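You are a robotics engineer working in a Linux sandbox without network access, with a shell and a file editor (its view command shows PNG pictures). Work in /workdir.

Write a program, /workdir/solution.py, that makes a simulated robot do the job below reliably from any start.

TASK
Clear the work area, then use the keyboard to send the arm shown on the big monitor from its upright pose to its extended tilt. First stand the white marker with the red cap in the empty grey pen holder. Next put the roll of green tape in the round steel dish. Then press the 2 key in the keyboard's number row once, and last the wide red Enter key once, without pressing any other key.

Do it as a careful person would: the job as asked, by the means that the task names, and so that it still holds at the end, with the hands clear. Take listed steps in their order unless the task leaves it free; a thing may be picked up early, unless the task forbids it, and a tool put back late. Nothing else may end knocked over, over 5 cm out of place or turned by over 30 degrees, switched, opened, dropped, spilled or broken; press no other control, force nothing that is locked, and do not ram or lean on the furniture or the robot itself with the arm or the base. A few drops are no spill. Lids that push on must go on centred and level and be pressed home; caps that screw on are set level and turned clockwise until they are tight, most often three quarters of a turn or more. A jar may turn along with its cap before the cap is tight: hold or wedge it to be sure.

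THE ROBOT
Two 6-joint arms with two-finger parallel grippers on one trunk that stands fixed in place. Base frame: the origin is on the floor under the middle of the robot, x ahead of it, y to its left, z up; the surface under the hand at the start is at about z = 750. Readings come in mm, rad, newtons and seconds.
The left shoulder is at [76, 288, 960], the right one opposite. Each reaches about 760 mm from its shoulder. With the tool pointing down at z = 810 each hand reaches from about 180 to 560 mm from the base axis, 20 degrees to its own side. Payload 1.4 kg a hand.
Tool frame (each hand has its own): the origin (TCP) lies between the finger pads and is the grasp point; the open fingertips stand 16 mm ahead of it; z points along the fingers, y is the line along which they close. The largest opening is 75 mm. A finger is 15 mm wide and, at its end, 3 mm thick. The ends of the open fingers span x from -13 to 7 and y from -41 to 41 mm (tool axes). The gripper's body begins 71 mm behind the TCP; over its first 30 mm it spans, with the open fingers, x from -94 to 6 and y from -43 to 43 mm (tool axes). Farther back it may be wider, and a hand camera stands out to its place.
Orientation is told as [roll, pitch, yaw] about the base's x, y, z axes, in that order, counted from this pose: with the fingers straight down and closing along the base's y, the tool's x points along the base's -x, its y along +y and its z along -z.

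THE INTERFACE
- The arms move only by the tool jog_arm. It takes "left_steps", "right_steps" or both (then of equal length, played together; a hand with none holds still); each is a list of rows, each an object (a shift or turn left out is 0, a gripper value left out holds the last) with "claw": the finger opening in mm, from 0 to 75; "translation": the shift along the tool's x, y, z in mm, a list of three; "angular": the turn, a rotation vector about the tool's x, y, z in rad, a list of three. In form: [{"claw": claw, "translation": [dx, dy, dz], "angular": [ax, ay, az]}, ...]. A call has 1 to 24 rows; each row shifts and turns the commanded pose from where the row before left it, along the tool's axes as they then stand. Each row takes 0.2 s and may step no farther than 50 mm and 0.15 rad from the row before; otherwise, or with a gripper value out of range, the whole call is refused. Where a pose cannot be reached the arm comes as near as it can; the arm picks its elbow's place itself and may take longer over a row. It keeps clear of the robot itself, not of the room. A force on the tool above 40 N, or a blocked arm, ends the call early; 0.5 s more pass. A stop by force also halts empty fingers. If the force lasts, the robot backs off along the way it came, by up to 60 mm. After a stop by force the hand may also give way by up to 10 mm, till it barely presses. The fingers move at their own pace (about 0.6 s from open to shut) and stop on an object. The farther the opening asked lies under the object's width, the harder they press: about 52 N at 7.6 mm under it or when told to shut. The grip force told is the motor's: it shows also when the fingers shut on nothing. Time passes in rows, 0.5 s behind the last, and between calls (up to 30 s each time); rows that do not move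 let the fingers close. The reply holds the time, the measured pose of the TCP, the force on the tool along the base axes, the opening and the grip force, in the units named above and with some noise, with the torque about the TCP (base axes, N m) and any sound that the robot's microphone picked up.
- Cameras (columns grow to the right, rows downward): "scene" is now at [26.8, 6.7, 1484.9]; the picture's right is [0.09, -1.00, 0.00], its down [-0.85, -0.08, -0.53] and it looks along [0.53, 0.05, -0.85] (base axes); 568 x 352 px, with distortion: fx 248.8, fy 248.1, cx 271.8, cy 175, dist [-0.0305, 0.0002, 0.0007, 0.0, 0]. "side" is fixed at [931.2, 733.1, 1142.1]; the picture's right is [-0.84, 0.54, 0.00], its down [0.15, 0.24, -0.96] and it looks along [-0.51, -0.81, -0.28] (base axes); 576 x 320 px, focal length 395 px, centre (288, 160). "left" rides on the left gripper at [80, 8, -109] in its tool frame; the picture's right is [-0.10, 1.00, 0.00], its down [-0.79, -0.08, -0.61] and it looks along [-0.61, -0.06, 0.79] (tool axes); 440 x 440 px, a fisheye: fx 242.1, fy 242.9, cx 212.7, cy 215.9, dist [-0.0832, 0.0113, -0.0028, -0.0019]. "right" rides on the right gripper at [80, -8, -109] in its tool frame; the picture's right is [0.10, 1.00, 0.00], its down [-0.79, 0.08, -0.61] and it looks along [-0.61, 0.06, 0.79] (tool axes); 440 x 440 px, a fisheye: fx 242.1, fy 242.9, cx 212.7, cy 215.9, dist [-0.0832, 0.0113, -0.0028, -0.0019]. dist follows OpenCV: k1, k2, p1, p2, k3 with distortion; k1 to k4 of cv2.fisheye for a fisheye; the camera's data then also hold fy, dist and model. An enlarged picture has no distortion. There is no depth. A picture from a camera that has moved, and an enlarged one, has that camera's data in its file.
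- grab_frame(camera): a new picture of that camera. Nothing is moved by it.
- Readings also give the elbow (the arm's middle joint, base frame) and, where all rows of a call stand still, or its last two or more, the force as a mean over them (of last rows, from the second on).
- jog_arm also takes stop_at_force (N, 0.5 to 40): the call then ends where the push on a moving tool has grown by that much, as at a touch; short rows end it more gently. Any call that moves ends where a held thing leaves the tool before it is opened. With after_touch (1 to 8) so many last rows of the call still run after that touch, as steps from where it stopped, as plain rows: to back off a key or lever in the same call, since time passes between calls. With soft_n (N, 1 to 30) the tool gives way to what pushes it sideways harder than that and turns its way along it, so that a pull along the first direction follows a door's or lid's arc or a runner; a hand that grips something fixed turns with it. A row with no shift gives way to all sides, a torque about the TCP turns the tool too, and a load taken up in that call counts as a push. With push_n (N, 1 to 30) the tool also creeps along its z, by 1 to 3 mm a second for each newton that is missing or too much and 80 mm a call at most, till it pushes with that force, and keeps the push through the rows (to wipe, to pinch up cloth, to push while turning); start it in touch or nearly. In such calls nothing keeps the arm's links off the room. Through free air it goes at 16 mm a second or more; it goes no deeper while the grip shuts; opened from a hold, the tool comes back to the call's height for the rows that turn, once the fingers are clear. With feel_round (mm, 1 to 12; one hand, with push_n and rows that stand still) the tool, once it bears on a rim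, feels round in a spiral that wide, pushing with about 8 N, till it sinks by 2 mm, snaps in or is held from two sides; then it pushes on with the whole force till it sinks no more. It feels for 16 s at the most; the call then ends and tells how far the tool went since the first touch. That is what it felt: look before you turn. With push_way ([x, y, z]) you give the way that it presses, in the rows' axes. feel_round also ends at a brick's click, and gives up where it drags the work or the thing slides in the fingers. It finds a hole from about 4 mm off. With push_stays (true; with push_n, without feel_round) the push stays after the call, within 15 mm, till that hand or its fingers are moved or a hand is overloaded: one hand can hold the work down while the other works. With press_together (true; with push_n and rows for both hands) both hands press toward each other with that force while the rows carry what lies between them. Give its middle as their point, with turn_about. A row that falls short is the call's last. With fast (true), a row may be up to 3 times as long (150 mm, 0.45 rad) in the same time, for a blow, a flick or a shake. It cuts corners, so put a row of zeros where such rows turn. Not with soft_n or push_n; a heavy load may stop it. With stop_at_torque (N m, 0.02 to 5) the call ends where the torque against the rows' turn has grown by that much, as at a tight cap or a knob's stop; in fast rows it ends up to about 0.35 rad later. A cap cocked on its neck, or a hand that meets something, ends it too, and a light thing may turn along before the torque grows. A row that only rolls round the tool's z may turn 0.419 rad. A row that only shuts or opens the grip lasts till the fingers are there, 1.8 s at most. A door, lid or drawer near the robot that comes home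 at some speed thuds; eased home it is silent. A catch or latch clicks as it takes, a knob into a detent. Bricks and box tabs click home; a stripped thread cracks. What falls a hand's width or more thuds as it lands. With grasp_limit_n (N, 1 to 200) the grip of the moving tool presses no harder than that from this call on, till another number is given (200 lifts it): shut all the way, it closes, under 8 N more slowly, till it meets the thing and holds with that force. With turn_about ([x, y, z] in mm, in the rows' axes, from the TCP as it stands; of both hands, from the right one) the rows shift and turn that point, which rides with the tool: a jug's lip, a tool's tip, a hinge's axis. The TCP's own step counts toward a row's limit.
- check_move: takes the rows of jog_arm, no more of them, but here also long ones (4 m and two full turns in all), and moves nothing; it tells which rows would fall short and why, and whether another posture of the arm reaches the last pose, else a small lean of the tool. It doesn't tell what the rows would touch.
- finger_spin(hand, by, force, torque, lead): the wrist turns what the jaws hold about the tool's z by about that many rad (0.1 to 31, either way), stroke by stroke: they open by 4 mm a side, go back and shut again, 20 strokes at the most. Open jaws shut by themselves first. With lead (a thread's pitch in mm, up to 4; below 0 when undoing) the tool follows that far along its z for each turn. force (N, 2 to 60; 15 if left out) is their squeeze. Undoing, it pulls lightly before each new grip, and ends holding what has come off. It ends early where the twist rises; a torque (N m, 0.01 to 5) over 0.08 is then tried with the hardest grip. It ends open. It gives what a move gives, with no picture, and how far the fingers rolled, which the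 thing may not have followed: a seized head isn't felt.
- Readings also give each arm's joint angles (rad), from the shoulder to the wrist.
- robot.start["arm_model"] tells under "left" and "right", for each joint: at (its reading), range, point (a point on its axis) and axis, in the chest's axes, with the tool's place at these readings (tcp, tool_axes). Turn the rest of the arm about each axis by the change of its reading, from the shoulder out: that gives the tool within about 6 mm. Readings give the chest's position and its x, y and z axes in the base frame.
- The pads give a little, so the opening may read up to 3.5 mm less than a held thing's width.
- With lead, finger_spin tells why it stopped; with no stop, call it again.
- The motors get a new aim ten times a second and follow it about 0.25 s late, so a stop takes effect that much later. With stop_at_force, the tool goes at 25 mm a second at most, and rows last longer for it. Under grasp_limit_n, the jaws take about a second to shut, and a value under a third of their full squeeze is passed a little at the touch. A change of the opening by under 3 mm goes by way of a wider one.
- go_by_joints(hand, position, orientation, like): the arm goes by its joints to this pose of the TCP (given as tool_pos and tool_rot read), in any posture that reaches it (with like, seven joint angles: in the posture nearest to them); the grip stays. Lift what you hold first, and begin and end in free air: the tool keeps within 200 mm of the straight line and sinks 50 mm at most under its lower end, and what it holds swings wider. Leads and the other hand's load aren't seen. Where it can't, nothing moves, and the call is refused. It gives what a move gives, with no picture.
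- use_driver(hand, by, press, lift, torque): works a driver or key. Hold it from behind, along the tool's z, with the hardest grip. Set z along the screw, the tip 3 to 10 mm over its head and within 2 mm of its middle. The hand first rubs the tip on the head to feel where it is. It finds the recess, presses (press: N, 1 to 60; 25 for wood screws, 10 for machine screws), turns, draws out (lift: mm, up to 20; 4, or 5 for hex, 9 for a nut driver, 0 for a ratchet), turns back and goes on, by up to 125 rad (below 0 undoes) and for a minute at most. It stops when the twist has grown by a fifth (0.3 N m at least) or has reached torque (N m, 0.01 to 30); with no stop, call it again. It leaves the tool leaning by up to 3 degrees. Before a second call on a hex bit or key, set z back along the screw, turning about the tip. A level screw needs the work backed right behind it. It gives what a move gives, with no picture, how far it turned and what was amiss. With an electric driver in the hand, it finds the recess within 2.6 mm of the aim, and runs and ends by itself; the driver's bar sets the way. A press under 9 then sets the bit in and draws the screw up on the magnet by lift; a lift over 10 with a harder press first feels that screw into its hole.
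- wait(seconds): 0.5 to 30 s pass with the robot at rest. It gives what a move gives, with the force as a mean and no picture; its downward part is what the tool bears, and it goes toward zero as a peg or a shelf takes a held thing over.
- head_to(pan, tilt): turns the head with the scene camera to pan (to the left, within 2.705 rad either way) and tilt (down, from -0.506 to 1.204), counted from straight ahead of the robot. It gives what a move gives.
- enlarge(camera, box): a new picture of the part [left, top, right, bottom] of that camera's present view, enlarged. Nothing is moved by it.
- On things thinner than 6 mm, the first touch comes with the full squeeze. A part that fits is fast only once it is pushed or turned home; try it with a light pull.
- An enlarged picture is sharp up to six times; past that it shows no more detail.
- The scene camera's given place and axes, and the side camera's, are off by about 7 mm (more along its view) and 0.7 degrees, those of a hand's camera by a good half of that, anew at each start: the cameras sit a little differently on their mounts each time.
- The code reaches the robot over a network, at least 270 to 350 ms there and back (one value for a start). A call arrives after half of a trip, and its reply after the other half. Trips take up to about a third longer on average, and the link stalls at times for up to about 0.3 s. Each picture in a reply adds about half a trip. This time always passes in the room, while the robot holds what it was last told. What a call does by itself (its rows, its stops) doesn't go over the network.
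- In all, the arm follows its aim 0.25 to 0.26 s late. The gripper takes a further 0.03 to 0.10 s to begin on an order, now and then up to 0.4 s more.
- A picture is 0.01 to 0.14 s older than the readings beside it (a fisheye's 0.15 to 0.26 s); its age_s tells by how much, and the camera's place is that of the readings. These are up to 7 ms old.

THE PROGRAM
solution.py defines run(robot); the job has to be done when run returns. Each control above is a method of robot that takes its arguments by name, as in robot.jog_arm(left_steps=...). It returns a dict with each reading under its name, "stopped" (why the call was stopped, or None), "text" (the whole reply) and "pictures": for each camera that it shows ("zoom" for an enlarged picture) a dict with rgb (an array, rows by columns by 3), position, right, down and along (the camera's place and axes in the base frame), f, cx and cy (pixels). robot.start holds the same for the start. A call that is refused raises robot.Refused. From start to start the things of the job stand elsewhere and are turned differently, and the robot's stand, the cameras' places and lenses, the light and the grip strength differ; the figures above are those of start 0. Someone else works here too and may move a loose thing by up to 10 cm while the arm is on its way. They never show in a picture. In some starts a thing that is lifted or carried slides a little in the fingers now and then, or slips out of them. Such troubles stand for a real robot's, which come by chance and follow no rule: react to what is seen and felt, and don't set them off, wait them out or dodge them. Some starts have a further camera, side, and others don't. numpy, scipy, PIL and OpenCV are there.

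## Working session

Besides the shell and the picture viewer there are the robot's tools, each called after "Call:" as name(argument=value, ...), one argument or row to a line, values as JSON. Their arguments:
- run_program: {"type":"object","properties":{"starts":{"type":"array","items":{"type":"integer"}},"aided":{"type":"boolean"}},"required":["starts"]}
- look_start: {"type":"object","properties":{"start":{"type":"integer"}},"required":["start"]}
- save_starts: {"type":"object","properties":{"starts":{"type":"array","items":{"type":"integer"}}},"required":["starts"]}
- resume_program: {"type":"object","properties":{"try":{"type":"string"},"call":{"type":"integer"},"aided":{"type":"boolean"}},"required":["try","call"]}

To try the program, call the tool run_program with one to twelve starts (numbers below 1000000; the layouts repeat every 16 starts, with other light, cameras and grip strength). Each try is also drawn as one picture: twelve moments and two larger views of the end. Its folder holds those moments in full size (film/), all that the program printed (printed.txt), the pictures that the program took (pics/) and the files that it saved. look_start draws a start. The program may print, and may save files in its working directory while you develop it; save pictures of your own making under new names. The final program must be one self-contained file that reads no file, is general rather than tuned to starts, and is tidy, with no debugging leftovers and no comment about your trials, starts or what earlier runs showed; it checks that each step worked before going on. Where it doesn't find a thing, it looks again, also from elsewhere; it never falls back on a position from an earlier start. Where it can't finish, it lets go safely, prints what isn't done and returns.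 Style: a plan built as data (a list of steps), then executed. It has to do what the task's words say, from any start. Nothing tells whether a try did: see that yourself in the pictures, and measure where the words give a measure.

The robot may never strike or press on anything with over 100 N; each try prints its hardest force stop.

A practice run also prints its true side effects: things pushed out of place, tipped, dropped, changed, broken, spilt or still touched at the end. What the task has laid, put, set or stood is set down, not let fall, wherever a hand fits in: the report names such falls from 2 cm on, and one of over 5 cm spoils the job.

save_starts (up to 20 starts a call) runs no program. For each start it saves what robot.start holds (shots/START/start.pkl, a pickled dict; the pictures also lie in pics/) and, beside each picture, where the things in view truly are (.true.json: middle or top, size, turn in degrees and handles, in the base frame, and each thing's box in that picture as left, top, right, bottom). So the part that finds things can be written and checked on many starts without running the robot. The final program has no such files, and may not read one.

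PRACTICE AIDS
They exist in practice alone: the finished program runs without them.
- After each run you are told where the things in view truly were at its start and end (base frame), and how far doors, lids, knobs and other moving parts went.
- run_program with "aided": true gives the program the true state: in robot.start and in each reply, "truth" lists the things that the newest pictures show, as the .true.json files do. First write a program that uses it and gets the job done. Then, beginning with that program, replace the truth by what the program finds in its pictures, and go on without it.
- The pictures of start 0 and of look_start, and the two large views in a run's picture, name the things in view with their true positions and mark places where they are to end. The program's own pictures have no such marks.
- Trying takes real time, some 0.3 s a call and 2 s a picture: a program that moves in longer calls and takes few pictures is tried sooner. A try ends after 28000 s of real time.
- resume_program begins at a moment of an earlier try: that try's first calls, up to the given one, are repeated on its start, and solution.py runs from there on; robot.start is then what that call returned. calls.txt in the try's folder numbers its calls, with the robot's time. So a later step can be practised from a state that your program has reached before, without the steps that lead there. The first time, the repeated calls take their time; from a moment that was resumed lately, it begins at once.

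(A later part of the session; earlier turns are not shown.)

View /workdir/pics/m.png

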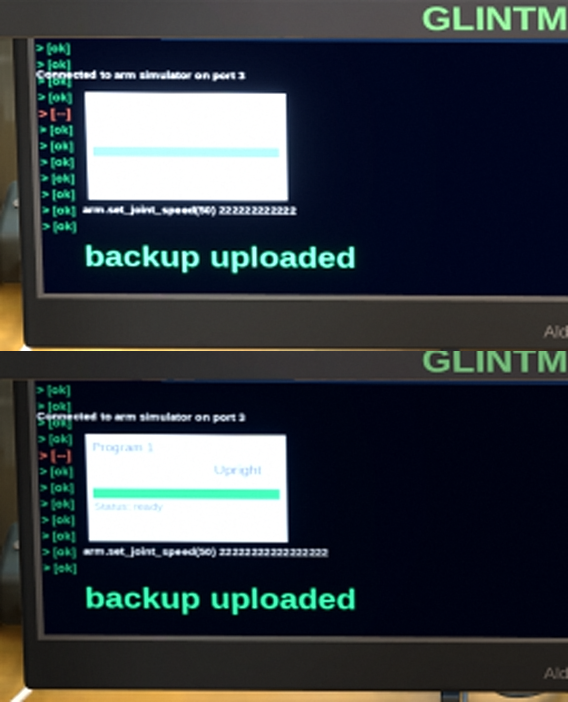

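```bash
cd /workdir && python - <<'P'
import cv2,numpy as np
I=[cv2.imread(f'runs/032_start{s}/term1.png') for s in(0,1,5,7)]
cv2.imwrite('pics/m.png',np.vstack([np.hstack(I[:2]),np.hstack(I[2:])]))
P
```

```text
(no output)
```

View /workdir/pics/m.png

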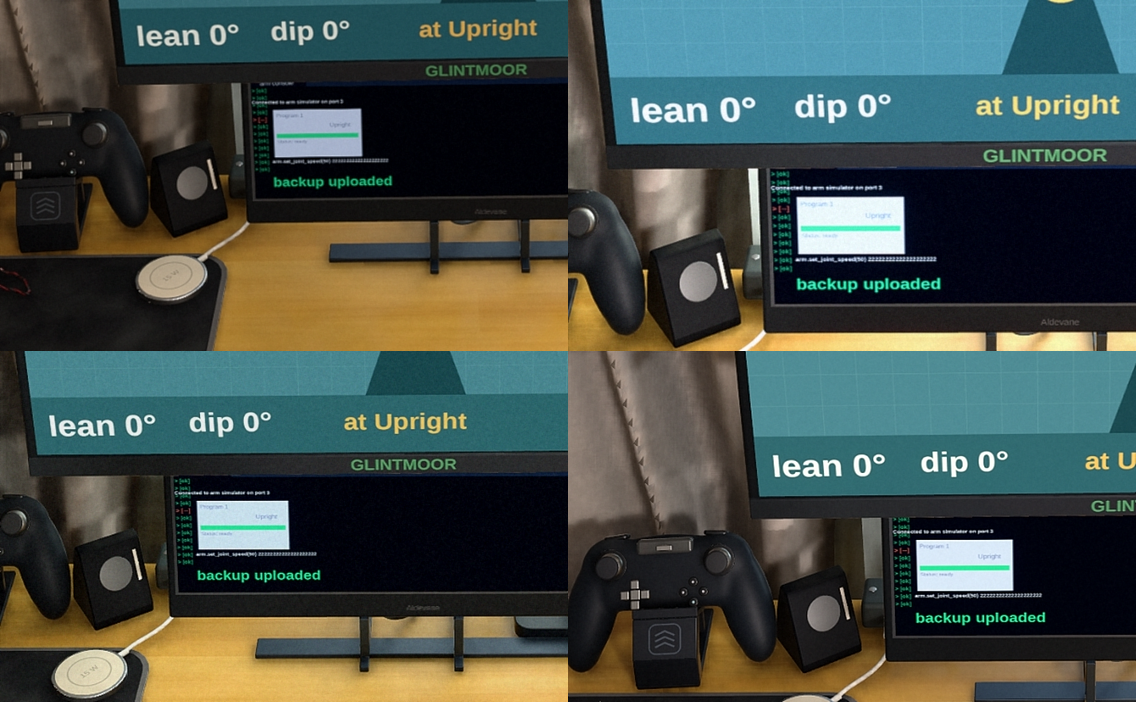

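```bash
cd /workdir && cat > dev/cnt.py <<'P'
import cv2,numpy as np,sys,glob
def ratio(im):
    im=cv2.resize(im,None,fx=4,fy=4,interpolation=cv2.INTER_CUBIC).astype(float);b,g,r=im.transpose(2,0,1)
    m=((g>130)&(g>1.8*r)&(g>1.25*b)).astype('u1')
    c,l,st,_=cv2.connectedComponentsWithStats(cv2.dilate(m,np.ones((1,41))))
    ok=[s for s in st[1:] if 8<s[2]/s[3]<14 and s[2]>300];x,y,W,H,_=max(ok,key=lambda s:s[1]);x+=20;W-=40
    band=r[int(y-0.16*W):int(y-0.095*W),x:int(x+1.2*W)].max(0);t=np.median(band[int(.8*W):int(.87*W)])
    return np.nonzero(band>0.55*t)[0].max()/W
for f in sys.argv[1:]:
    print(f, round((ratio(cv2.imread(f))*269+86-218)/6.42,1))
P
python dev/cnt.py runs/027_start18/pics/980_zoom.png runs/032_start*/term*.png
```

```text
Traceback (most recent call last):
  File "/workdir/dev/cnt.py", line 10, in <module>
    print(f, round((ratio(cv2.imread(f))*269+86-218)/6.42,1))
                    ~~~~~^^^^^^^^^^^^^^^
  File "/workdir/dev/cnt.py", line 6, in ratio
    ok=[s for s in st[1:] if 8<s[2]/s[3]<14 and s[2]>300];x,y,W,H,_=max(ok,key=lambda s:s[1]);x+=20;W-=40
                                                                    ~~~^^^^^^^^^^^^^^^^^^^^^^
ValueError: max() iterable argument is empty
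```

```bash
cd /workdir && sed -i 's/(g>1.25\*b)/(g>1.12*b)/; s/(g>1.8\*r)/(g>1.5*r)/' dev/cnt.py; python dev/cnt.py runs/032_start*/term*.png
```

```text
runs/032_start0/term1.png 20.2
runs/032_start0/term2.png 20.2
runs/032_start0/term3.png 20.2
runs/032_start1/term1.png 20.1
runs/032_start1/term2.png 20.1
runs/032_start1/term3.png 20.1
runs/032_start5/term1.png 20.1
runs/032_start5/term2.png 20.1
runs/032_start5/term3.png 20.1
runs/032_start7/term1.png 20.2
runs/032_start7/term2.png 20.2
runs/032_start7/term3.png 20.2
```

```bash
cd /workdir && cat src/e_eyes.py; awk 'length>120{print FILENAME": "FNR": "length}' src/*.py; python -m pyflakes dev/prog.py 2>&1 | head; python - <<'P'
import re,ast
s=open('/workdir/dev/prog.py').read();t=ast.parse(s);names=set()
for n in ast.walk(t):
    if isinstance(n,(ast.FunctionDef,ast.ClassDef)): names.add(n.name)
    if isinstance(n,ast.Name) and isinstance(n.ctx,ast.Store): names.add(n.id)
    if isinstance(n,ast.Attribute) and isinstance(n.ctx,ast.Store): names.add(n.attr)
    if isinstance(n,ast.arg): names.add(n.arg)
print([n for n in names if len(re.findall(r'\b'+n+r'\b',s))<2])
P
```

```text
# ---------------------------------------------------------------- looking

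MOVED_AT_MOST = 120.0  # how far around its last place a thing is sought first
AIMING_ERRORS = sorted(grid(range(-2, 3), range(-1, 2), range(-1, 2)) * 0.07, key=norm)  # of a hand's camera


def agreed(sightings):
    """The points on which enough of the (points, trust) sightings agree, or None."""
    points, trust = (np.array(column) for column in zip(*sightings))
    votes = max((norm(points[:, None] - points).max(2) < 1.5) * trust, key=sum)
    return np.average(points, 0, votes) if votes.sum() > 1.6 else None


class Eyes:
    """Takes pictures and tells the world what they show."""

    def __init__(self, world, arms):
        self.world, self.arms = world, arms
        self.frames = dict(world.readings["pictures"])  # the newest whole picture of each camera
        self.keyboard_finder = KeyboardFinder()

    def view(self, camera, picture):
        arm = self.arms.get(camera)
        joints = arm and arm.joints

        def locate(state):
            if arm:
                return arm.links(joints, state)[-1] @ arm.mount @ nudge(state[camera, "mount"])
            return shift(state[camera, "root"]) @ stated_pose(picture) @ nudge(state[camera, "mount"] + state[camera, "play"])

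        return View(picture, camera, locate, self.world.belief.state)

    def lens(self, camera):
        """The camera as it now stands, for telling where things would appear."""
        return self.view(camera, self.frames[camera])

    def shoot(self, camera, pixels=None):
        """A new picture: all that the camera sees, or enlarged around some pixels."""
        if camera in self.arms:
            self.world.call("wait", seconds=0.5)
        if pixels is not None:
            size = self.frames[camera]["rgb"].shape[1::-1]
            low, high = np.clip([pixels.min(0), pixels.max(0)], 0, size)
            if 20 < min(high - low) and max(high - low) < (230 if camera in self.arms else 400):
                reply = self.world.call("enlarge", camera=camera, box=[*low.tolist(), *high.tolist()])
                return self.view(camera, reply["pictures"]["zoom"])
        self.frames[camera] = self.world.call("grab_frame", camera=camera)["pictures"][camera]
        return self.view(camera, self.frames[camera])

    def turn_head(self, pan, tilt):
        self.world.call("head_to", pan=float(np.clip(pan, -2.6, 2.6)), tilt=float(np.clip(tilt, 0, 1.15)))
        return self.look("scene")

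    def look(self, camera, target=None, radius=0.0):
        """A new picture, enlarged around a target if one is given, with the arms marked as hiding."""
        pixels = None
        if target is not None:
            region, lens = ball_surfaces(balls(target, radius)), self.lens(camera)
            if camera == "scene" and not lens.shows(region).all():
                toward = target - lens.eye
                lens = self.turn_head(np.arctan2(toward[1], toward[0]), np.arctan2(-toward[2], norm(toward[:2])))
            pixels = lens.pixels(region)
        view = self.shoot(camera, pixels)
        for side, arm in self.arms.items():
            links = arm.links(arm.joints)
            for name, (index, rows) in body_parts(side, arm.opening).items():
                if (side, name) != (camera, "camera"):
                    view.hide(carry(links[index], ball_surfaces(rows)))
        return view

    def free_arms(self):
        return [] if any(arm.load for arm in self.arms.values()) else list(self.arms.values())

    def sight(self, target):
        return np.asarray(self.frames["scene"]["position"]), target

    def clear_sight(self, target):
        for arm in self.free_arms():
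            arm.rest_clear_of(self.sight(target))

    def sweep(self):
        """Yields wide views with the head turned ever elsewhere, then with the arms elsewhere too."""
        for posture in range(len(REST_POSTURES)):
            for arm in self.free_arms():
                arm.rest(posture)
            for pan in (0.0, -0.9, 0.9):
                yield self.turn_head(pan, 0.95)

    def look_past_load(self, camera, target=None, radius=0.0):
        view = self.look(camera, target, radius)
        for arm in self.arms.values():
            if arm.load:
                view.hide(carry(arm.tool @ inverse(arm.load.grip), ball_surfaces(arm.load.handling.shape)))
        return view

    def spot(self, camera, thing, around=None, radius=MOVED_AT_MOST):
        """Looks for a resting thing near a place, or else its last one; tells whether it was seen."""
        around = self.world.place(thing) if around is None else around
        view = self.look_past_load(camera, around, thing.size + radius)
        pose = find_resting(view, thing, around, radius + norm(np.array(thing.spot)), around[2] - thing.height)
        if pose is None or self.world.beside_keyboard(pose[:3, 3]) < 0:
            return False
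        self.world.note_thing(view, thing, pose)
        return True

    def spot_with_both(self, arm, thing):
        """Looks for a thing with the head and with a hand; tells whether either saw it."""
        return any([self.spot("scene", thing), self.spot(arm.side, thing, radius=30)])

    def find(self, thing):
        """Finds a thing with the head's camera, wherever it is."""
        if thing in self.world.headings:
            self.clear_sight(self.world.place(thing))
            if self.spot("scene", thing):
                return
        z = DESK_Z + thing.height
        for view in self.sweep():
            spots = find_spots(view, thing.colour, z + thing.spot[2], thing.rings, ORIGIN, 950, 6)
            if any(self.spot("scene", thing, np.append(spot[:2], z), 50)
                   for spot in spots if self.world.beside_keyboard(spot) > 0):
                return
        raise Setback(f"the {thing.name} is not to be seen")

    def glance(self, arm, thing):
        """Shifts a hand a little, so that its camera sees a thing past the fingers and their load."""
        view = self.look_past_load(arm.side)
        offsets = np.vstack([circle(radius, 15, 12) for radius in (60, 100)])
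        shown = view.shows(self.world.place(thing) + circle(thing.size / 2, thing.height) - offsets[:, None]).mean(1)
        tools = shift(offsets) @ arm.tool
        costs = arm.awkwardness(tools, arm.opening) - 4 * shown + norm(offsets) / 100
        if np.isfinite(costs.min()):
            arm.go(tools[costs.argmin()])
        return self.spot(arm.side, thing)

    def spot_keyboard(self, camera, pose=None):
        """Reads the keys near a pose, or else the last one: all of them, or the nearest ones enlarged."""
        pose = self.world.keyboard() if pose is None else pose
        eye = self.lens(camera).eye
        nearest = np.mean(sorted(carry(pose, LETTER_KEYS), key=lambda top: norm(top - eye))[:14], 0)
        for middle, radius in ((carry(pose, KEY_TOPS["U"]), 190), (nearest, min(0.4 * norm(nearest - eye), 110))):
            view = self.look(camera, middle, radius)
            for error in AIMING_ERRORS if camera in self.arms else [ORIGIN]:
                sighting = self.keyboard_finder.track(view, view.pose @ turn(error) @ inverse(view.pose) @ pose)
                if sighting:
                    self.world.note_keyboard(view, *sighting)
                    return True
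        return False

    def find_keyboard(self):
        if self.world.keyboard_known:
            self.clear_sight(carry(self.world.keyboard(), KEY_TOPS["U"]))
            if self.spot_keyboard("scene"):
                return
        for view in self.sweep():
            if any(self.spot_keyboard("scene", pose) for pose in self.keyboard_finder.guesses(view)):
                return
        raise Setback("the keyboard is not to be seen")

    def spot_fingertips(self, arm):
        """Where the open fingertips appear, in the camera's frame, and how much to trust that."""
        region = ball_surfaces(balls(carry(arm.tool, FINGERTIPS), 30))
        view = self.shoot(arm.side, self.lens(arm.side).pixels(region))
        borders, slack = partial(finger_borders, opening=arm.opening), np.array([5, 5, 5, 0.01, 0.001, 0.01])
        fits = [fit_outline(view, borders, start, start, slack, (7, 7, 4, 2, 1, 1))
                for start in arm.tool @ shift(grid([-4, 4], [-4, 4], [-8, 0, 8]))]
        best = max(fits, key=lambda fit: fit.match)
        return carry(inverse(view.pose) @ best.pose, FINGERTIPS), ramp(best.match, 0.6, 1)

    def spot_load(self, arm):
        """Measures how a thing sits in the fingers, by the camera that sees more of it."""
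        thing, pinch = arm.load.handling.thing, arm.tool @ shift(PINCH)
        starts = pinch @ turn(Y, [0, -0.15, 0.15, -0.3, 0.3, -0.5, 0.5]) @ shift(-PINCH) @ inverse(arm.load.grip)
        fits = []
        for camera, slack in ((arm.side, [8, 1, 8, 0.02, 0.1, 0.02]), ("scene", [6, 3, 6, 0.02, 0.1, 0.02])):
            view = self.look(camera, starts[0, :3, 3], thing.size + 25)
            fits += [fit_outline(view, thing.borders, start, pinch, np.array(slack), least_shown=0.3) for start in starts]
        best = max(fits, key=lambda fit: fit.support)
        if best.support > 15:
            arm.load.grip = inverse(best.pose) @ arm.tool
        return best.support > 15

    def viewpoints(self, arm, targets, nearest, farthest, count=2000):
        """Tool poses, well in free air, from which a hand's camera looks down on one of the targets."""
        target = self.world.random.choice(targets, count)
        away = target - arm_root(arm.side)
        swing, tilt, roll, distance = self.world.random.uniform(
            [-1.3, -0.4, -0.5, nearest], [1.3, 0.8, 0.5, farthest], (count, 4)).T
        ahead = arm.mount[:3, 3] + distance[:, None] * unit(Z - 0.25 * X)
        tools = (shift(target) @ turn(Z, np.arctan2(away[:, 1], away[:, 0]) + swing) @ turn(X, roll)
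                 @ pointing(ORIGIN, 0.0, tilt, ahead))
        steep = unit((tools @ arm.mount)[:, :3, 3] - target)[:, 2] > 0.55
        tools = tools[steep & (tools[:, 2, 3] > DESK_Z + 100)]
        costs = arm.awkwardness(tools, arm.opening, least_margin=50)
        if costs.min() > 2:
            raise Setback(f"the {arm.side} hand has no place to look from")
        return tools[costs < costs.min() + 0.5]

    def peer(self, arm, target):
        """Brings a hand's camera to where it sees a target well."""
        tools = self.viewpoints(arm, [target], 200, 290)
        arm.go(tools[(norm(arm.solve(tools) - arm.joints) + 3 * tools[:, 2, 2]).argmin()])

    def calibrate(self, arm):
        """Learns an arm's errors from the keyboard and its fingertips, seen in unlike postures."""
        arm.set_fingers(WIDE_OPEN)
        visited, sightings, fingertips = [], 0, [self.spot_fingertips(arm)]
        while sightings < 4 or agreed(fingertips) is None:
            if len(visited) == 10:
                raise Setback(f"the {arm.side} hand's camera does not make out the keyboard and its fingers")
            tools = self.viewpoints(arm, carry(self.world.keyboard(), [KEY_TOPS[key] for key in "THIL"]), 190, 330)
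            joints = arm.solve(tools)
            novelty = norm(joints[:, None] - visited).min(1) if visited else -norm(joints - np.median(joints, 0))
            arm.go(tools[novelty.argmax()])
            visited.append(arm.joints)
            sightings += self.spot_keyboard(arm.side)
            if agreed(fingertips) is None:
                fingertips.append(self.spot_fingertips(arm))
        self.world.note_fingertips(arm, agreed(fingertips))

    def read_monitor(self):
        """What the monitor behind the keyboard shows; None if it cannot be made out."""
        keyboard = self.world.keyboard()
        for aside in (0.0, -0.7, 0.7):
            wide = self.turn_head(heading(keyboard) + np.pi / 2 + aside, 0.4)
            for pixel in screen_guesses(wide):
                half = wide.focal * [0.45, 0.28]
                shown = read_screen(self.shoot("scene", np.array([pixel - half, pixel + half])), keyboard)
                if shown:
                    return shown
        return None
src/b_vision.py: 442: 121
src/c_world.py: 17: 121
src/e_eyes.py: 29: 126
src/e_eyes.py: 176: 122
src/f_job.py: 19: 121
src/f_job.py: 91: 124
python3.13: No module named pyflakes
[]
```

```bash
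cd /workdir && cat src/b_vision.py
```

```text
# ---------------------------------------------------------------- pictures

# Weights on log(red, green, blue) that tell a colour from its surroundings.
RED = np.array([1.0, -1.6, 0.6])
GREEN = np.array([-1.3, 1.3, 0.0])
GREY = np.array([-0.4, -0.6, 1.0])
DARK = np.array([-0.4, -0.4, -0.4])


def ramp(values, low, high):
    return np.clip((values - low) / (high - low), 0, 1).astype(np.float32)


def is_red(logs):
    return ramp(logs @ RED, 0.25, 0.5) * ramp(logs[..., 0], 3.8, 4.2)


def is_green(logs):
    return ramp(logs @ GREEN, 0.12, 0.35) * ramp(logs[..., 1] - logs[..., 2], 0.08, 0.22)


def is_grey(logs):
    return ramp(logs @ GREY, -0.55, -0.25) * ramp(logs.mean(-1), 3.4, 3.9)


def is_wood(logs):
    return ramp(logs @ GREY, -0.25, -0.45) * (1 - is_red(logs)) * (1 - is_green(logs))


def stated_pose(picture):
    axes = np.transpose([picture["right"], picture["down"], picture["along"]])
    return shift(picture["position"]) @ turn(Rotation.from_matrix(axes).as_rotvec())


class View:
    """A picture with its lens; locate(state) gives the camera's pose in a state of the filter."""

    def __init__(self, picture, camera, locate, state):
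        self.camera, self.locate, self.pose = camera, locate, locate(state)
        self.rgb = np.asarray(picture["rgb"], np.float32)
        self.logs = np.log(cv2.GaussianBlur(self.rgb, (0, 0), 0.8) + 15)
        self.focal = np.array([picture["f"], picture.get("fy", picture["f"])])
        self.centre = np.array([picture["cx"], picture["cy"]]) - 0.5
        self.fisheye = picture.get("model") == "fisheye"
        self.dist = picture.get("dist")
        self.clear = np.zeros(self.rgb.shape[:2], np.float32)
        self.clear[2:-2, 2:-2] = 1
        if self.fisheye:
            rows, columns = np.indices(self.clear.shape)
            self.clear[np.hypot(columns - self.centre[0], rows - self.centre[1]) > 0.98 * self.focal[0]] = 0

    @property
    def eye(self):
        return self.pose[:3, 3]

    def pixels(self, points):
        local = carry(inverse(self.pose), points)
        if self.fisheye:
            off_axis = norm(local[..., :2]) + 1e-9
            angle = np.arctan2(off_axis, local[..., 2])
            gain = np.polyval([*self.dist[::-1], 1], np.minimum(angle, 1.25) ** 2)
            return local[..., :2] * (angle * gain / off_axis)[..., None] * self.focal + self.centre
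        flat = local[..., :2] / np.maximum(local[..., 2:], 10)
        if self.dist is not None:
            k1, k2, p1, p2, k3 = self.dist
            near = np.clip(flat, -2, 2)
            r2 = (near ** 2).sum(-1, keepdims=True)
            flat = flat * (np.polyval([k3, k2, k1, 1], r2) + 2 * near @ [[p2], [p1]]) + r2 * [p2, p1]
        return flat * self.focal + self.centre

    def rays(self, pixels):
        """Directions through pixels of an enlarged picture, which has no distortion."""
        flat = (np.asarray(pixels) - self.centre) / self.focal
        return unit(vectors(flat[..., 0], flat[..., 1], 1)) @ self.pose[:3, :3].T

    def scale(self, point):
        """Pixels per mm at a point."""
        return self.focal[0] / norm(point - self.eye)

    def sample(self, image, points):
        return read_pixels(image, self.pixels(points))

    def shows(self, points):
        return self.sample(self.clear, points) > 0.99

    def hide(self, points):
        """Marks the convex outline of the points as blocking the view."""
        points = points[carry(inverse(self.pose), points)[:, 2] > 10]
        if len(points) > 2:
            cv2.fillConvexPoly(self.clear, cv2.convexHull(self.pixels(points).astype(np.int32)), 0)


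def read_pixels(image, pixels):
    where = pixels.astype(np.float32).reshape(len(pixels), -1, 2)
    values = cv2.remap(image, where, None, cv2.INTER_LINEAR, borderMode=cv2.BORDER_REPLICATE)
    return values.reshape(pixels.shape[:-1] + image.shape[2:])


def peak_offset(before, peak, after):
    """Where a parabola through three equally spaced values has its top."""
    return np.clip(0.5 * (before - after) / (before + after - 2 * peak - 1e-9), -0.5, 0.5)


def find_spots(view, colour, z, rings, around, radius, count):
    """Points at height z where a colour fills the ring rings[:2] but not rings[2:], best first."""
    cell = 3.0
    steps = np.arange(-radius - rings[3], radius + rings[3], cell)
    plane = vectors(around[0] + steps[:, None], around[1] + steps, z)
    chart = view.sample(colour(view.logs) * view.clear, plane)
    span = np.arange(-(rings[3] // cell), rings[3] // cell + 1) * cell
    distance = np.hypot(span[:, None], span)
    inner, outer = ((low <= distance) & (distance <= high) for low, high in (rings[:2], rings[2:]))
    score = cv2.filter2D(chart, -1, inner / inner.sum() - outer / outer.sum())
    score[np.hypot(steps[:, None], steps) > radius] = 0
    spots = []
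    while len(spots) < count and score.max() > 0.15:
        row, column = np.unravel_index(score.argmax(), score.shape)
        spots.append(plane[row, column])
        cv2.circle(score, (int(column), int(row)), int(35 / cell), 0, -1)
    return spots


# ---------------------------------------------------------------- the loose things

MARKER_HALF, MARKER_RADIUS, CAP_FROM, PLUG_TO = 67.5, 8.7, 22.0, -58.3
MARKER_PROFILE = [(-67.5, 7.6), (-66.5, 8.2), (64.5, 9.0), (67.5, 7.4)]  # x and radius
HOLDER_HALF, HOLDER_WALL = np.array([29.7, 24.8, 47.0]), 2.8
TAPE_RADIUS, TAPE_HALF, CORE_RADIUS = 30.7, 9.5, 20.0
DISH_RADIUS, DISH_FOOT_RADIUS, DISH_HEIGHT, DISH_DEPTH = 74.7, 65.0, 41.5, 28.0


def silhouette(corners, eye):
    """The closed line that bounds a convex body around the origin as seen from the eye."""
    ahead = unit(-eye)
    across = np.linalg.svd(ahead[None])[2][1:]
    flat = (corners - eye) @ across.T / ((corners - eye) @ ahead)[:, None]
    return closed(corners[cv2.convexHull(flat.astype(np.float32), returnPoints=False).ravel()])


def closed(line):
    return np.vstack([line, line[:1]])


def border(eye, line, inside, colour, spacing=3.0):
    """A colour border in samples that the eye sees evenly spaced.

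    Each holds its place, a place farther along, a point on the inner side and the colour there.
    """
    run = np.r_[0, np.cumsum(norm(np.diff(unit(line - eye), axis=0)))] * norm(eye)
    marks = np.arange(spacing / 2, run[-1] - 0.3, spacing)
    places = [np.transpose([np.interp(marks + step, run, part) for part in line.T]) for step in (0, 0.3)]
    return np.stack(np.broadcast_arrays(*places, inside, colour), 1)


def rounded_box(half, radius, z):
    arc = carry(turn(Z, np.pi / 16), circle(radius, z, 16))
    return arc + np.sign(arc) * [half[0] - radius, half[1] - radius, 0]


def marker_borders(eye):
    body = np.vstack([circle(radius, x, 16)[:, ::-1] for x, radius in MARKER_PROFILE])
    outline = border(eye, silhouette(body, eye), ORIGIN, RED, 2.5)
    outline[(PLUG_TO < outline[:, 0, 0]) & (outline[:, 0, 0] < CAP_FROM), 3] = GREY
    facing = np.arctan2(eye[2], eye[1]) + np.linspace(-0.9, 0.9, 7)
    arc = MARKER_RADIUS * vectors(0, np.cos(facing), np.sin(facing))
    seams = [border(eye, arc + X * x, X * np.sign(x) * 150, RED, 1.5)
             for x in (CAP_FROM, PLUG_TO) if norm(eye[1:]) > 1.5 * MARKER_RADIUS]
    return np.concatenate([outline, *seams])


def holder_borders(eye):
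    top = HOLDER_HALF[2]
    body = np.vstack([rounded_box(HOLDER_HALF, 6, z) for z in (top, -top)])
    outline = border(eye, silhouette(body, eye), ORIGIN, GREY, 4)
    mouth = border(eye, closed(rounded_box(HOLDER_HALF - HOLDER_WALL, 3.5, top)), Z * top, DARK, 4)
    return np.concatenate([outline[outline[:, 0, 2] > -30], mouth])  # its foot mirrors the desk


def tape_borders(eye):
    body = np.vstack([circle(TAPE_RADIUS, z) for z in (TAPE_HALF, -TAPE_HALF)])
    cores = [border(eye, closed(circle(CORE_RADIUS, z)), Z * z, -GREEN)
             for z in (TAPE_HALF, -TAPE_HALF) if eye[2] / z > 2]
    return np.concatenate([border(eye, silhouette(body, eye), ORIGIN, GREEN), *cores])


def dish_borders(eye):
    return border(eye, closed(circle(DISH_RADIUS, 0, 72)), ORIGIN, GREY, 5)


def finger_borders(eye, opening):
    """The outlines of the two fingertips, in the tool's frame."""
    tip = np.vstack([grid([7, -7], [-2, 1], 16), grid([7, -22], [-2, 5], -6)])
    outlines = []
    for sign in (1, -1):
        middle = Y * sign * (opening / 2 + 2)
        outline = border(eye, silhouette(tip * [1, sign, 1], eye - middle) + middle, middle, DARK + GREY, 0.7)
        outlines.append(outline[outline[:, 0, 2] > -4])
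    return np.concatenate(outlines)


def marker_distance(points):
    end = X * (MARKER_HALF - MARKER_RADIUS)
    return segment_distance(points, -end, end) - MARKER_RADIUS


def holder_distance(points):
    return box_distance(points, -HOLDER_HALF, HOLDER_HALF)


def tape_distance(points):
    return ring_distance(points, (CORE_RADIUS, TAPE_RADIUS), (-TAPE_HALF, TAPE_HALF))


def dish_distance(points):
    profile = np.stack([norm(points[..., :2]), points[..., 2]], -1)
    wall = segment_distance(profile, np.array([DISH_FOOT_RADIUS, -DISH_HEIGHT]), np.array([DISH_RADIUS - 2, -2])) - 2.5
    return np.minimum(wall, ring_distance(points, (-DISH_FOOT_RADIUS, DISH_FOOT_RADIUS), (-DISH_HEIGHT, -DISH_DEPTH)))


@dataclass(frozen=True, eq=False)
class Thing:
    """What a loose thing looks like. Its origin is its middle; the dish's lies in its rim."""
    name: str
    height: float       # of the origin over the surface that it rests on
    distance: Callable  # from points in its own frame to its surface
    borders: Callable   # its colour borders, given the eye in its own frame
    colour: Callable    # the colour by which it is spotted ...
    spot: tuple         # ... at this point of it ...
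    rings: tuple        # ... with these radii for find_spots
    headings: tuple     # the turns from which its outline is fitted
    size: float         # the radius of a ball that holds it
    least_match: float  # the share of its borders that must be seen
    footing: float = 0.7  # how far from the desk's top the surface under it may well lie


MARKER = Thing("marker", MARKER_RADIUS, marker_distance, marker_borders, is_red, (45, 0, 0), (0, 11, 27, 36),
               tuple(full_turn(24)), 70, 0.62)
HOLDER = Thing("pen holder", HOLDER_HALF[2], holder_distance, holder_borders, is_grey, (0, 0, 8), (0, 34, 52, 66),
               tuple(full_turn(6) / 2), 62, 0.6)
TAPE = Thing("tape", TAPE_HALF, tape_distance, tape_borders, is_green, (0, 0, 4), (19, 32, 40, 48),
             (0,), 35, 0.6, footing=25)
DISH = Thing("dish", DISH_HEIGHT, dish_distance, dish_borders, is_grey, (0, 0, 0), (58, 72, 76, 84),
             (0,), 78, 0.5)
THINGS = MARKER, HOLDER, TAPE, DISH


def trace_borders(view, borders, pose, reach):
    """Seeks each border of a thing within reach pixels of where the pose puts it.

    Gives the visible samples with their normals in the picture, where along these the
    border was seen and how clearly, and the share of the samples that is visible.
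    """
    samples = borders(carry(inverse(pose), view.eye))
    here, onward, inside = np.swapaxes(view.pixels(carry(pose, samples[:, :3])), 0, 1)
    normals = unit(onward - here)[:, ::-1] * [1, -1]
    normals *= np.sign(((here - inside) * normals).sum(1))[:, None]
    steps = np.arange(-reach - 2.5, reach + 3)
    lines = here[:, None] + steps[:, None] * normals[:, None]
    clear = read_pixels(view.clear, lines) > 0.99
    clear = clear[:, :-3] & clear[:, 3:]
    logs = read_pixels(view.logs, lines)
    change = logs[:, :-3] - logs[:, 3:]
    contrast = ((change * samples[:, None, 3]).sum(2) + 0.1 * norm(change)) * clear
    offsets = np.arange(-reach, reach + 1)
    best = (contrast[:, 1:-1] * (1 - 0.3 * (offsets / reach) ** 2)).argmax(1)
    before, peak, after = (contrast[np.arange(len(best)), best + i] for i in range(3))
    seen_at = (here * normals).sum(1) + offsets[best] + peak_offset(before, peak, after)
    shown = clear[:, reach + 1]
    return samples[shown, 0], normals[shown], seen_at[shown], ramp(peak[shown], 0.06, 0.16), shown.mean()


class Fit(NamedTuple):
    pose: np.ndarray
    match: float = 0.0    # the share of the visible border samples that agree with the pose
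    support: float = 0.0  # how many more of them agree than disagree


def fit_outline(view, borders, start, frame, slack, reaches=(12, 8, 5, 3, 3), least_shown=0.45):
    """Moves a thing by a nudge in the frame, of about slack, till its borders fit the picture."""
    def posed(x):
        return frame @ nudge(x * slack) @ inverse(frame) @ start

    scale = view.scale(start[:3, 3])
    x = np.zeros(6)
    for reach in reaches:
        reach = max(4, round(reach * scale))
        points, normals, seen_at, clarity, shown = trace_borders(view, borders, posed(x), reach)
        if shown < least_shown:
            return Fit(start)
        trials = x + 0.01 * np.eye(7, 6, -1)
        drawn_at = (view.pixels(carry(posed(trials), points)) * normals).sum(-1)
        slopes = (drawn_at[1:] - drawn_at[0]).T / 0.01
        target = seen_at - drawn_at[0] + slopes @ x
        for tolerance in reach * np.array([1, 0.5, 0.3, 0.2]):
            weighted = slopes.T * clarity / (1 + ((target - slopes @ x) / tolerance) ** 2) ** 2
            x = np.linalg.solve(weighted @ slopes + np.eye(6) * (reach / 2) ** 2, weighted @ target)
    if np.abs(x).max() > 4:
        return Fit(start)
    agreement = clarity * (np.abs(target - slopes @ x) < max(1.3, scale))
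    return Fit(posed(x), agreement.mean(), np.sum(2 * agreement - 1))


def find_resting(view, thing, around, radius, surface_z):
    """The pose of a thing that rests within radius of a point, or None."""
    slack = np.array([20, 20, 12, 0, 0, 0.3 if len(thing.headings) > 1 else 0])
    z = surface_z + thing.height
    best = Fit(None, thing.least_match)
    for spot in find_spots(view, thing.colour, z + thing.spot[2], thing.rings, around, radius, 4):
        starts = shift(spot) @ turn(Z, thing.headings) @ shift(np.negative(thing.spot))
        rough = [fit_outline(view, thing.borders, start, start, slack, (16, 10, 6)) for start in starts]
        for start, _, _ in sorted(rough, key=lambda fit: -fit.match)[:3]:
            fit = fit_outline(view, thing.borders, start, start, slack)
            if fit.match > best.match and abs(fit.pose[2, 3] - z) < 45:
                best = fit
        if best.match > thing.least_match + 0.2:
            break
    return best.pose


# ---------------------------------------------------------------- the keyboard

# The keyboard's frame lies on the floor under the 2 key, x along the rows, y to the back.
KEY_PITCH = 19.0
KEYBOARD_BOX = (-64, -116, -90), (316, 43, 0)  # heights are counted from the keys' tops
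CHART_CORNER, CHART_SIZE = np.array([-70, 50]), np.array([390, 150])
BEIGE, SLATE, SCARLET = (160, 150, 135), (75, 75, 80), (235, 75, 55)


def key_run(colour, legends, width=1.0):
    return [(legend.strip("_"), width, colour) for legend in legends.split()]


def key_gap(width):
    return [("", width, None)]


KEY_ROWS = [
    (-76, 785.0, key_run(SLATE, "Ctrl Fn Alt", 1.25) + key_run(BEIGE, "_", 6.25)
     + key_run(SLATE, "Alt Sys Menu Ctrl", 1.25) + key_gap(0.25) + key_run(SLATE, "Left Down Right")),
    (-57, 785.8, key_run(SLATE, "Shift", 2.25) + key_run(BEIGE, "Z X C V B N M _ _ _")
     + key_run(SLATE, "Shift", 2.75) + key_gap(1.25) + key_run(SLATE, "Up")),
    (-38, 787.0, key_run(SLATE, "Caps", 1.75) + key_run(BEIGE, "A S D F G H J K L _ _")
     + key_run(SCARLET, "Enter", 2.25)),
    (-19, 788.8, key_run(SLATE, "Tab", 1.5) + key_run(BEIGE, "Q W E R T Y U I O P _ _")
     + key_run(SLATE, "_", 1.5) + key_gap(0.25) + key_run(SLATE, "Del End PgDn")),
    (0, 790.8, key_run(BEIGE, "_ 1 2 3 4 5 6 7 8 9 0 _ _") + key_run(SLATE, "Back", 2)
     + key_gap(0.25) + key_run(SLATE, "Ins Home PgUp")),
    (24.7, 792.8, key_run(SCARLET, "Esc") + key_gap(1) + key_run(BEIGE, "F1 F2 F3 F4") + key_gap(0.5)
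     + key_run(SLATE, "F5 F6 F7 F8") + key_gap(0.5) + key_run(BEIGE, "F9 F10 F11 F12")
     + key_gap(0.25) + key_run(SLATE, "Prt Scr Pause")),
]


def list_keys():
    """Yields each key's legend, the middle of its top, its width and its colour."""
    for y, z, row in KEY_ROWS:
        left = -2.5
        for legend, width, colour in row:
            if colour:
                yield legend, np.array([(left + width / 2) * KEY_PITCH, y, z]), width * KEY_PITCH, colour
            left += width


KEY_TOPS = {legend: top for legend, top, _, _ in list_keys()}
LETTER_KEYS = np.array([top for legend, top, _, _ in list_keys() if len(legend) == 1])
LEGIBLE_KEYS = np.array([top for legend, top, width, _ in list_keys() if 0 < len(legend) <= width / 5.5])


def on_keys(x, y):
    return vectors(x, y, np.interp(y, [row[0] for row in KEY_ROWS], [row[1] for row in KEY_ROWS]))


def legible_letters(cameras):
    """How many letters appear large to a hand's camera, for its poses in the keyboard's frame."""
    toward = cameras[..., None, :3, 3] - LETTER_KEYS
    in_view = (unit(toward) * cameras[..., None, :3, 2]).sum(-1) < -0.6
    return (in_view & (toward[..., 2] / norm(toward) ** 2 > 0.0022)).sum(-1)


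def keyboard_distance(points):
    return box_distance(points - on_keys(0, points[..., 1]) * Z, *KEYBOARD_BOX)


def chart_window(top, half, detail, margin=0):
    """The slice around a key in a chart of the keyboard with detail pixels per mm."""
    left, upper = np.round(((top[:2] - CHART_CORNER) * [1, -1] - half) * detail).astype(int)
    width, height = np.round(2 * (np.array(half) + margin) * detail).astype(int)
    return np.s_[upper:upper + height, left:left + width]


def draw_keyboard(detail=8):
    chart = np.full((*CHART_SIZE[::-1] * detail, 3), 25, np.float32)
    for legend, top, width, colour in list_keys():
        chart[chart_window(top, (width / 2 - 1, 8.5), detail)] = np.multiply(colour, 0.5)
        chart[chart_window(top, (width / 2 - 3.3, 6.5), detail)] = colour
        if legend:
            ink = np.zeros((200, 700), np.uint8)
            cv2.putText(ink, legend, (20, 130), cv2.FONT_HERSHEY_SIMPLEX, 4, 255, 17, cv2.LINE_AA)
            x, y, w, h = cv2.boundingRect(ink)
            room = (8.2, 8.2) if len(legend) == 1 else (0.53 * width, 7)
            half = np.round(min(room[0] / w, room[1] / h) * np.array([w, h]) * detail / 2).astype(int)
            ink = cv2.resize(ink[y:y + h, x:x + w], (2 * half).tolist(), interpolation=cv2.INTER_AREA)
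            patch = chart[chart_window(top, half / detail, detail)]
            patch += ink[..., None] / 255 * ((200 if colour == SLATE else 40) - patch)
    return chart


def key_pattern(chart, detail):
    shade = cv2.GaussianBlur(chart @ np.float32([0.63, 0.04, 0.33]), (0, 0), 0.6 * detail)
    return shade - cv2.GaussianBlur(shade, (0, 0), 6 * detail)


class KeyboardFinder:
    """Finds the keyboard in pictures by comparing them with a drawing of its keys."""

    def __init__(self):
        drawing = draw_keyboard()
        charts = {detail: cv2.resize(drawing, (CHART_SIZE * detail).tolist(), interpolation=cv2.INTER_AREA)
                  for detail in (1, 2)}
        self.patterns = {detail: key_pattern(chart, detail) for detail, chart in charts.items()}
        coarse = np.s_[18:136:8, 24:368:8]
        self.coarse_points = self.chart_points(1, 0)[coarse].reshape(-1, 3)
        self.coarse_colours = cv2.GaussianBlur(charts[1], (0, 0), 6)[coarse].reshape(-1, 3)

    @staticmethod
    def chart_points(detail, margin):
        x, y = ((np.arange((size + 2 * margin) * detail) + 0.5) / detail - margin for size in CHART_SIZE)
        return on_keys(CHART_CORNER[0] + x, CHART_CORNER[1] - y[:, None])

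    def guesses(self, view):
        """Rough poses of the keyboard, best first, taking each red spot for the Enter key."""
        def signature(colours):
            shade, redness = colours.mean(-1), colours[..., 0] - 1.6 * colours[..., 1] + 0.6 * colours[..., 2]
            return unit(np.concatenate([part - part.mean(-1, keepdims=True) for part in (shade, 2 * redness)], -1))

        enter = KEY_TOPS["Enter"]
        scored = []
        for spot in find_spots(view, is_red, enter[2], (0, 10, 27, 36), np.zeros(2), 1000, 10):
            blurred = cv2.GaussianBlur(view.rgb, (0, 0), 5 * view.scale(spot))
            spots = spot + grid([-6, 0, 6], [-6, 0, 6], 0)
            poses = (shift(spots)[:, None] @ turn(Z, full_turn(120)) @ shift(-enter)).reshape(-1, 4, 4)
            likeness = signature(view.sample(blurred, carry(poses, self.coarse_points))) @ signature(self.coarse_colours)
            scored.append((likeness.max(), poses[likeness.argmax()]))
        return [pose for likeness, pose in sorted(scored, key=lambda pair: -pair[0])[:2] if likeness > 0.45]

    def pattern_seen(self, view, pose, detail, margin):
        return key_pattern(view.sample(view.rgb, carry(pose, self.chart_points(detail, margin))), detail)

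    def match_keys(self, view, pose, detail, margin, half, least):
        """Pairs key tops with the places, in the keyboard's frame, at which they appear."""
        seen = self.pattern_seen(view, pose, detail, margin)
        pairs = []
        for top in LEGIBLE_KEYS[view.shows(carry(pose, LEGIBLE_KEYS))]:
            score = cv2.matchTemplate(seen[chart_window(top, half, detail, margin)],
                                      self.patterns[detail][chart_window(top, half, detail)], cv2.TM_CCOEFF_NORMED)
            row, column = np.unravel_index(score.argmax(), score.shape)
            if score.max() > least and 0 < min(row, column) and max(row, column) < len(score) - 1:
                right = (column + peak_offset(*score[row, column - 1:column + 2])) / detail - margin
                down = (row + peak_offset(*score[row - 1:row + 2, column])) / detail - margin
                pairs.append((top, on_keys(top[0] + right, top[1] - down)))
        return np.reshape(pairs, (-1, 2, 3)).swapaxes(0, 1)

    def legends_agree(self, view, pose):
        """Whether most letters look more like their own legend than like the others."""
        seen = self.pattern_seen(view, pose, 2, 0)
        found, drawn = (np.array([pattern[chart_window(top, (5, 5), 2)].ravel() for top in LETTER_KEYS])
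                        for pattern in (seen, self.patterns[2]))
        likeness = unit(found - found.mean(1, keepdims=True)) @ unit(drawn - drawn.mean(1, keepdims=True)).T
        read = (likeness > np.diag(likeness)[:, None]).sum(1) < 2
        shown = view.shows(carry(pose, LETTER_KEYS))
        return (read & shown).sum() >= max(6, 0.45 * shown.sum())

    def track(self, view, start):
        """Key tops and the directions in which the camera sees them, with the keyboard's pose.

        The start may be off by more than a key. Gives None unless the legends confirm the fit.
        """
        def posed(x):
            return view.pose @ nudge(x * [20, 20, 20, 0.1, 0.1, 0.1]) @ inverse(view.pose) @ start

        def misfit(x):
            return np.r_[(unit(carry(posed(x), tops) - view.eye) - rays).ravel() * 2 * view.focal[0], x]

        x = np.zeros(6)
        for stage in ((1, 30, (22, 15), 0.4), (1, 8, (15, 12), 0.4), (2, 3, (6, 6), 0.5), (2, 2, (6, 6), 0.6)):
            tops, places = self.match_keys(view, posed(x), *stage)
            if len(tops) < 10:
                return None
            agree = cv2.findHomography(tops[:, :2].copy(), places[:, :2].copy(), cv2.RANSAC, 2.5)[1].ravel() > 0
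            if agree.sum() < 8:
                return None
            tops, rays = tops[agree], unit(carry(posed(x), places[agree]) - view.eye)
            x = least_squares(misfit, x, loss="soft_l1").x
        return (tops, rays @ view.pose[:3, :3], posed(x)) if self.legends_agree(view, posed(x)) else None


# ---------------------------------------------------------------- the monitor

def warmth(view):
    return view.logs[..., 0] - view.logs[..., 2]


def screen_guesses(view):
    """The pixels in the middle of the bluest areas, best first."""
    score = cv2.GaussianBlur(ramp(warmth(view), -0.3, -0.9), (0, 0), 0.1 * view.focal[0])
    for _ in range(3):
        pixel = cv2.minMaxLoc(score)[3]
        cv2.circle(score, pixel, int(0.25 * view.focal[0]), 0, -1)
        yield np.array(pixel, float)


def yellow_shapes(view):
    """The rings and the bars that are yellow on a blue ground, as (area, middle), largest first."""
    yellow, blue = (warmth(view) > 0.3).astype(np.uint8), warmth(view) < -0.3
    rings, bars = [], []
    for outline in cv2.findContours(yellow, cv2.RETR_LIST, cv2.CHAIN_APPROX_NONE)[0]:
        area = -cv2.contourArea(outline, oriented=True)
        if area < (0.012 * view.focal[0]) ** 2:
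            continue
        shape = cv2.drawContours(np.zeros_like(yellow), [outline], 0, 1, -1)
        around = cv2.dilate(shape, None, iterations=5) > cv2.dilate(shape, None, iterations=2)
        middle, sides, _ = cv2.minAreaRect(outline)
        if blue[around].mean() > 0.45 and area > 0.65 * np.prod(sides):
            (rings if max(sides) < 1.7 * min(sides) else bars).append((area, middle))
    return sorted(rings, reverse=True), sorted(bars, reverse=True)


class Screen(NamedTuple):
    button: int  # the number of the lit one, 0 for none
    lean: float  # of the shown arm


def read_screen(view, keyboard):
    """What the monitor shows; None if its arm is not in the picture."""
    def on_screen(pixel):
        across, ahead, up = view.rays(pixel) @ keyboard[:3, :3]
        return np.array([across, up]) / ahead

    rings, bars = yellow_shapes(view)
    if len(rings) < 2 or rings[1][0] < 0.6 * rings[0][0]:
        return None
    foot, elbow = sorted((on_screen(middle) for _, middle in rings[:2]), key=lambda place: place[1])
    link = elbow - foot
    buttons = [on_screen(middle) for area, middle in bars if area > 2 * rings[0][0]]
    lit = round(2 + ((foot[1] - buttons[0][1]) / norm(link) + 0.79) / 0.36) if buttons else 0
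    return Screen(lit, abs(np.arctan2(*link)))
```

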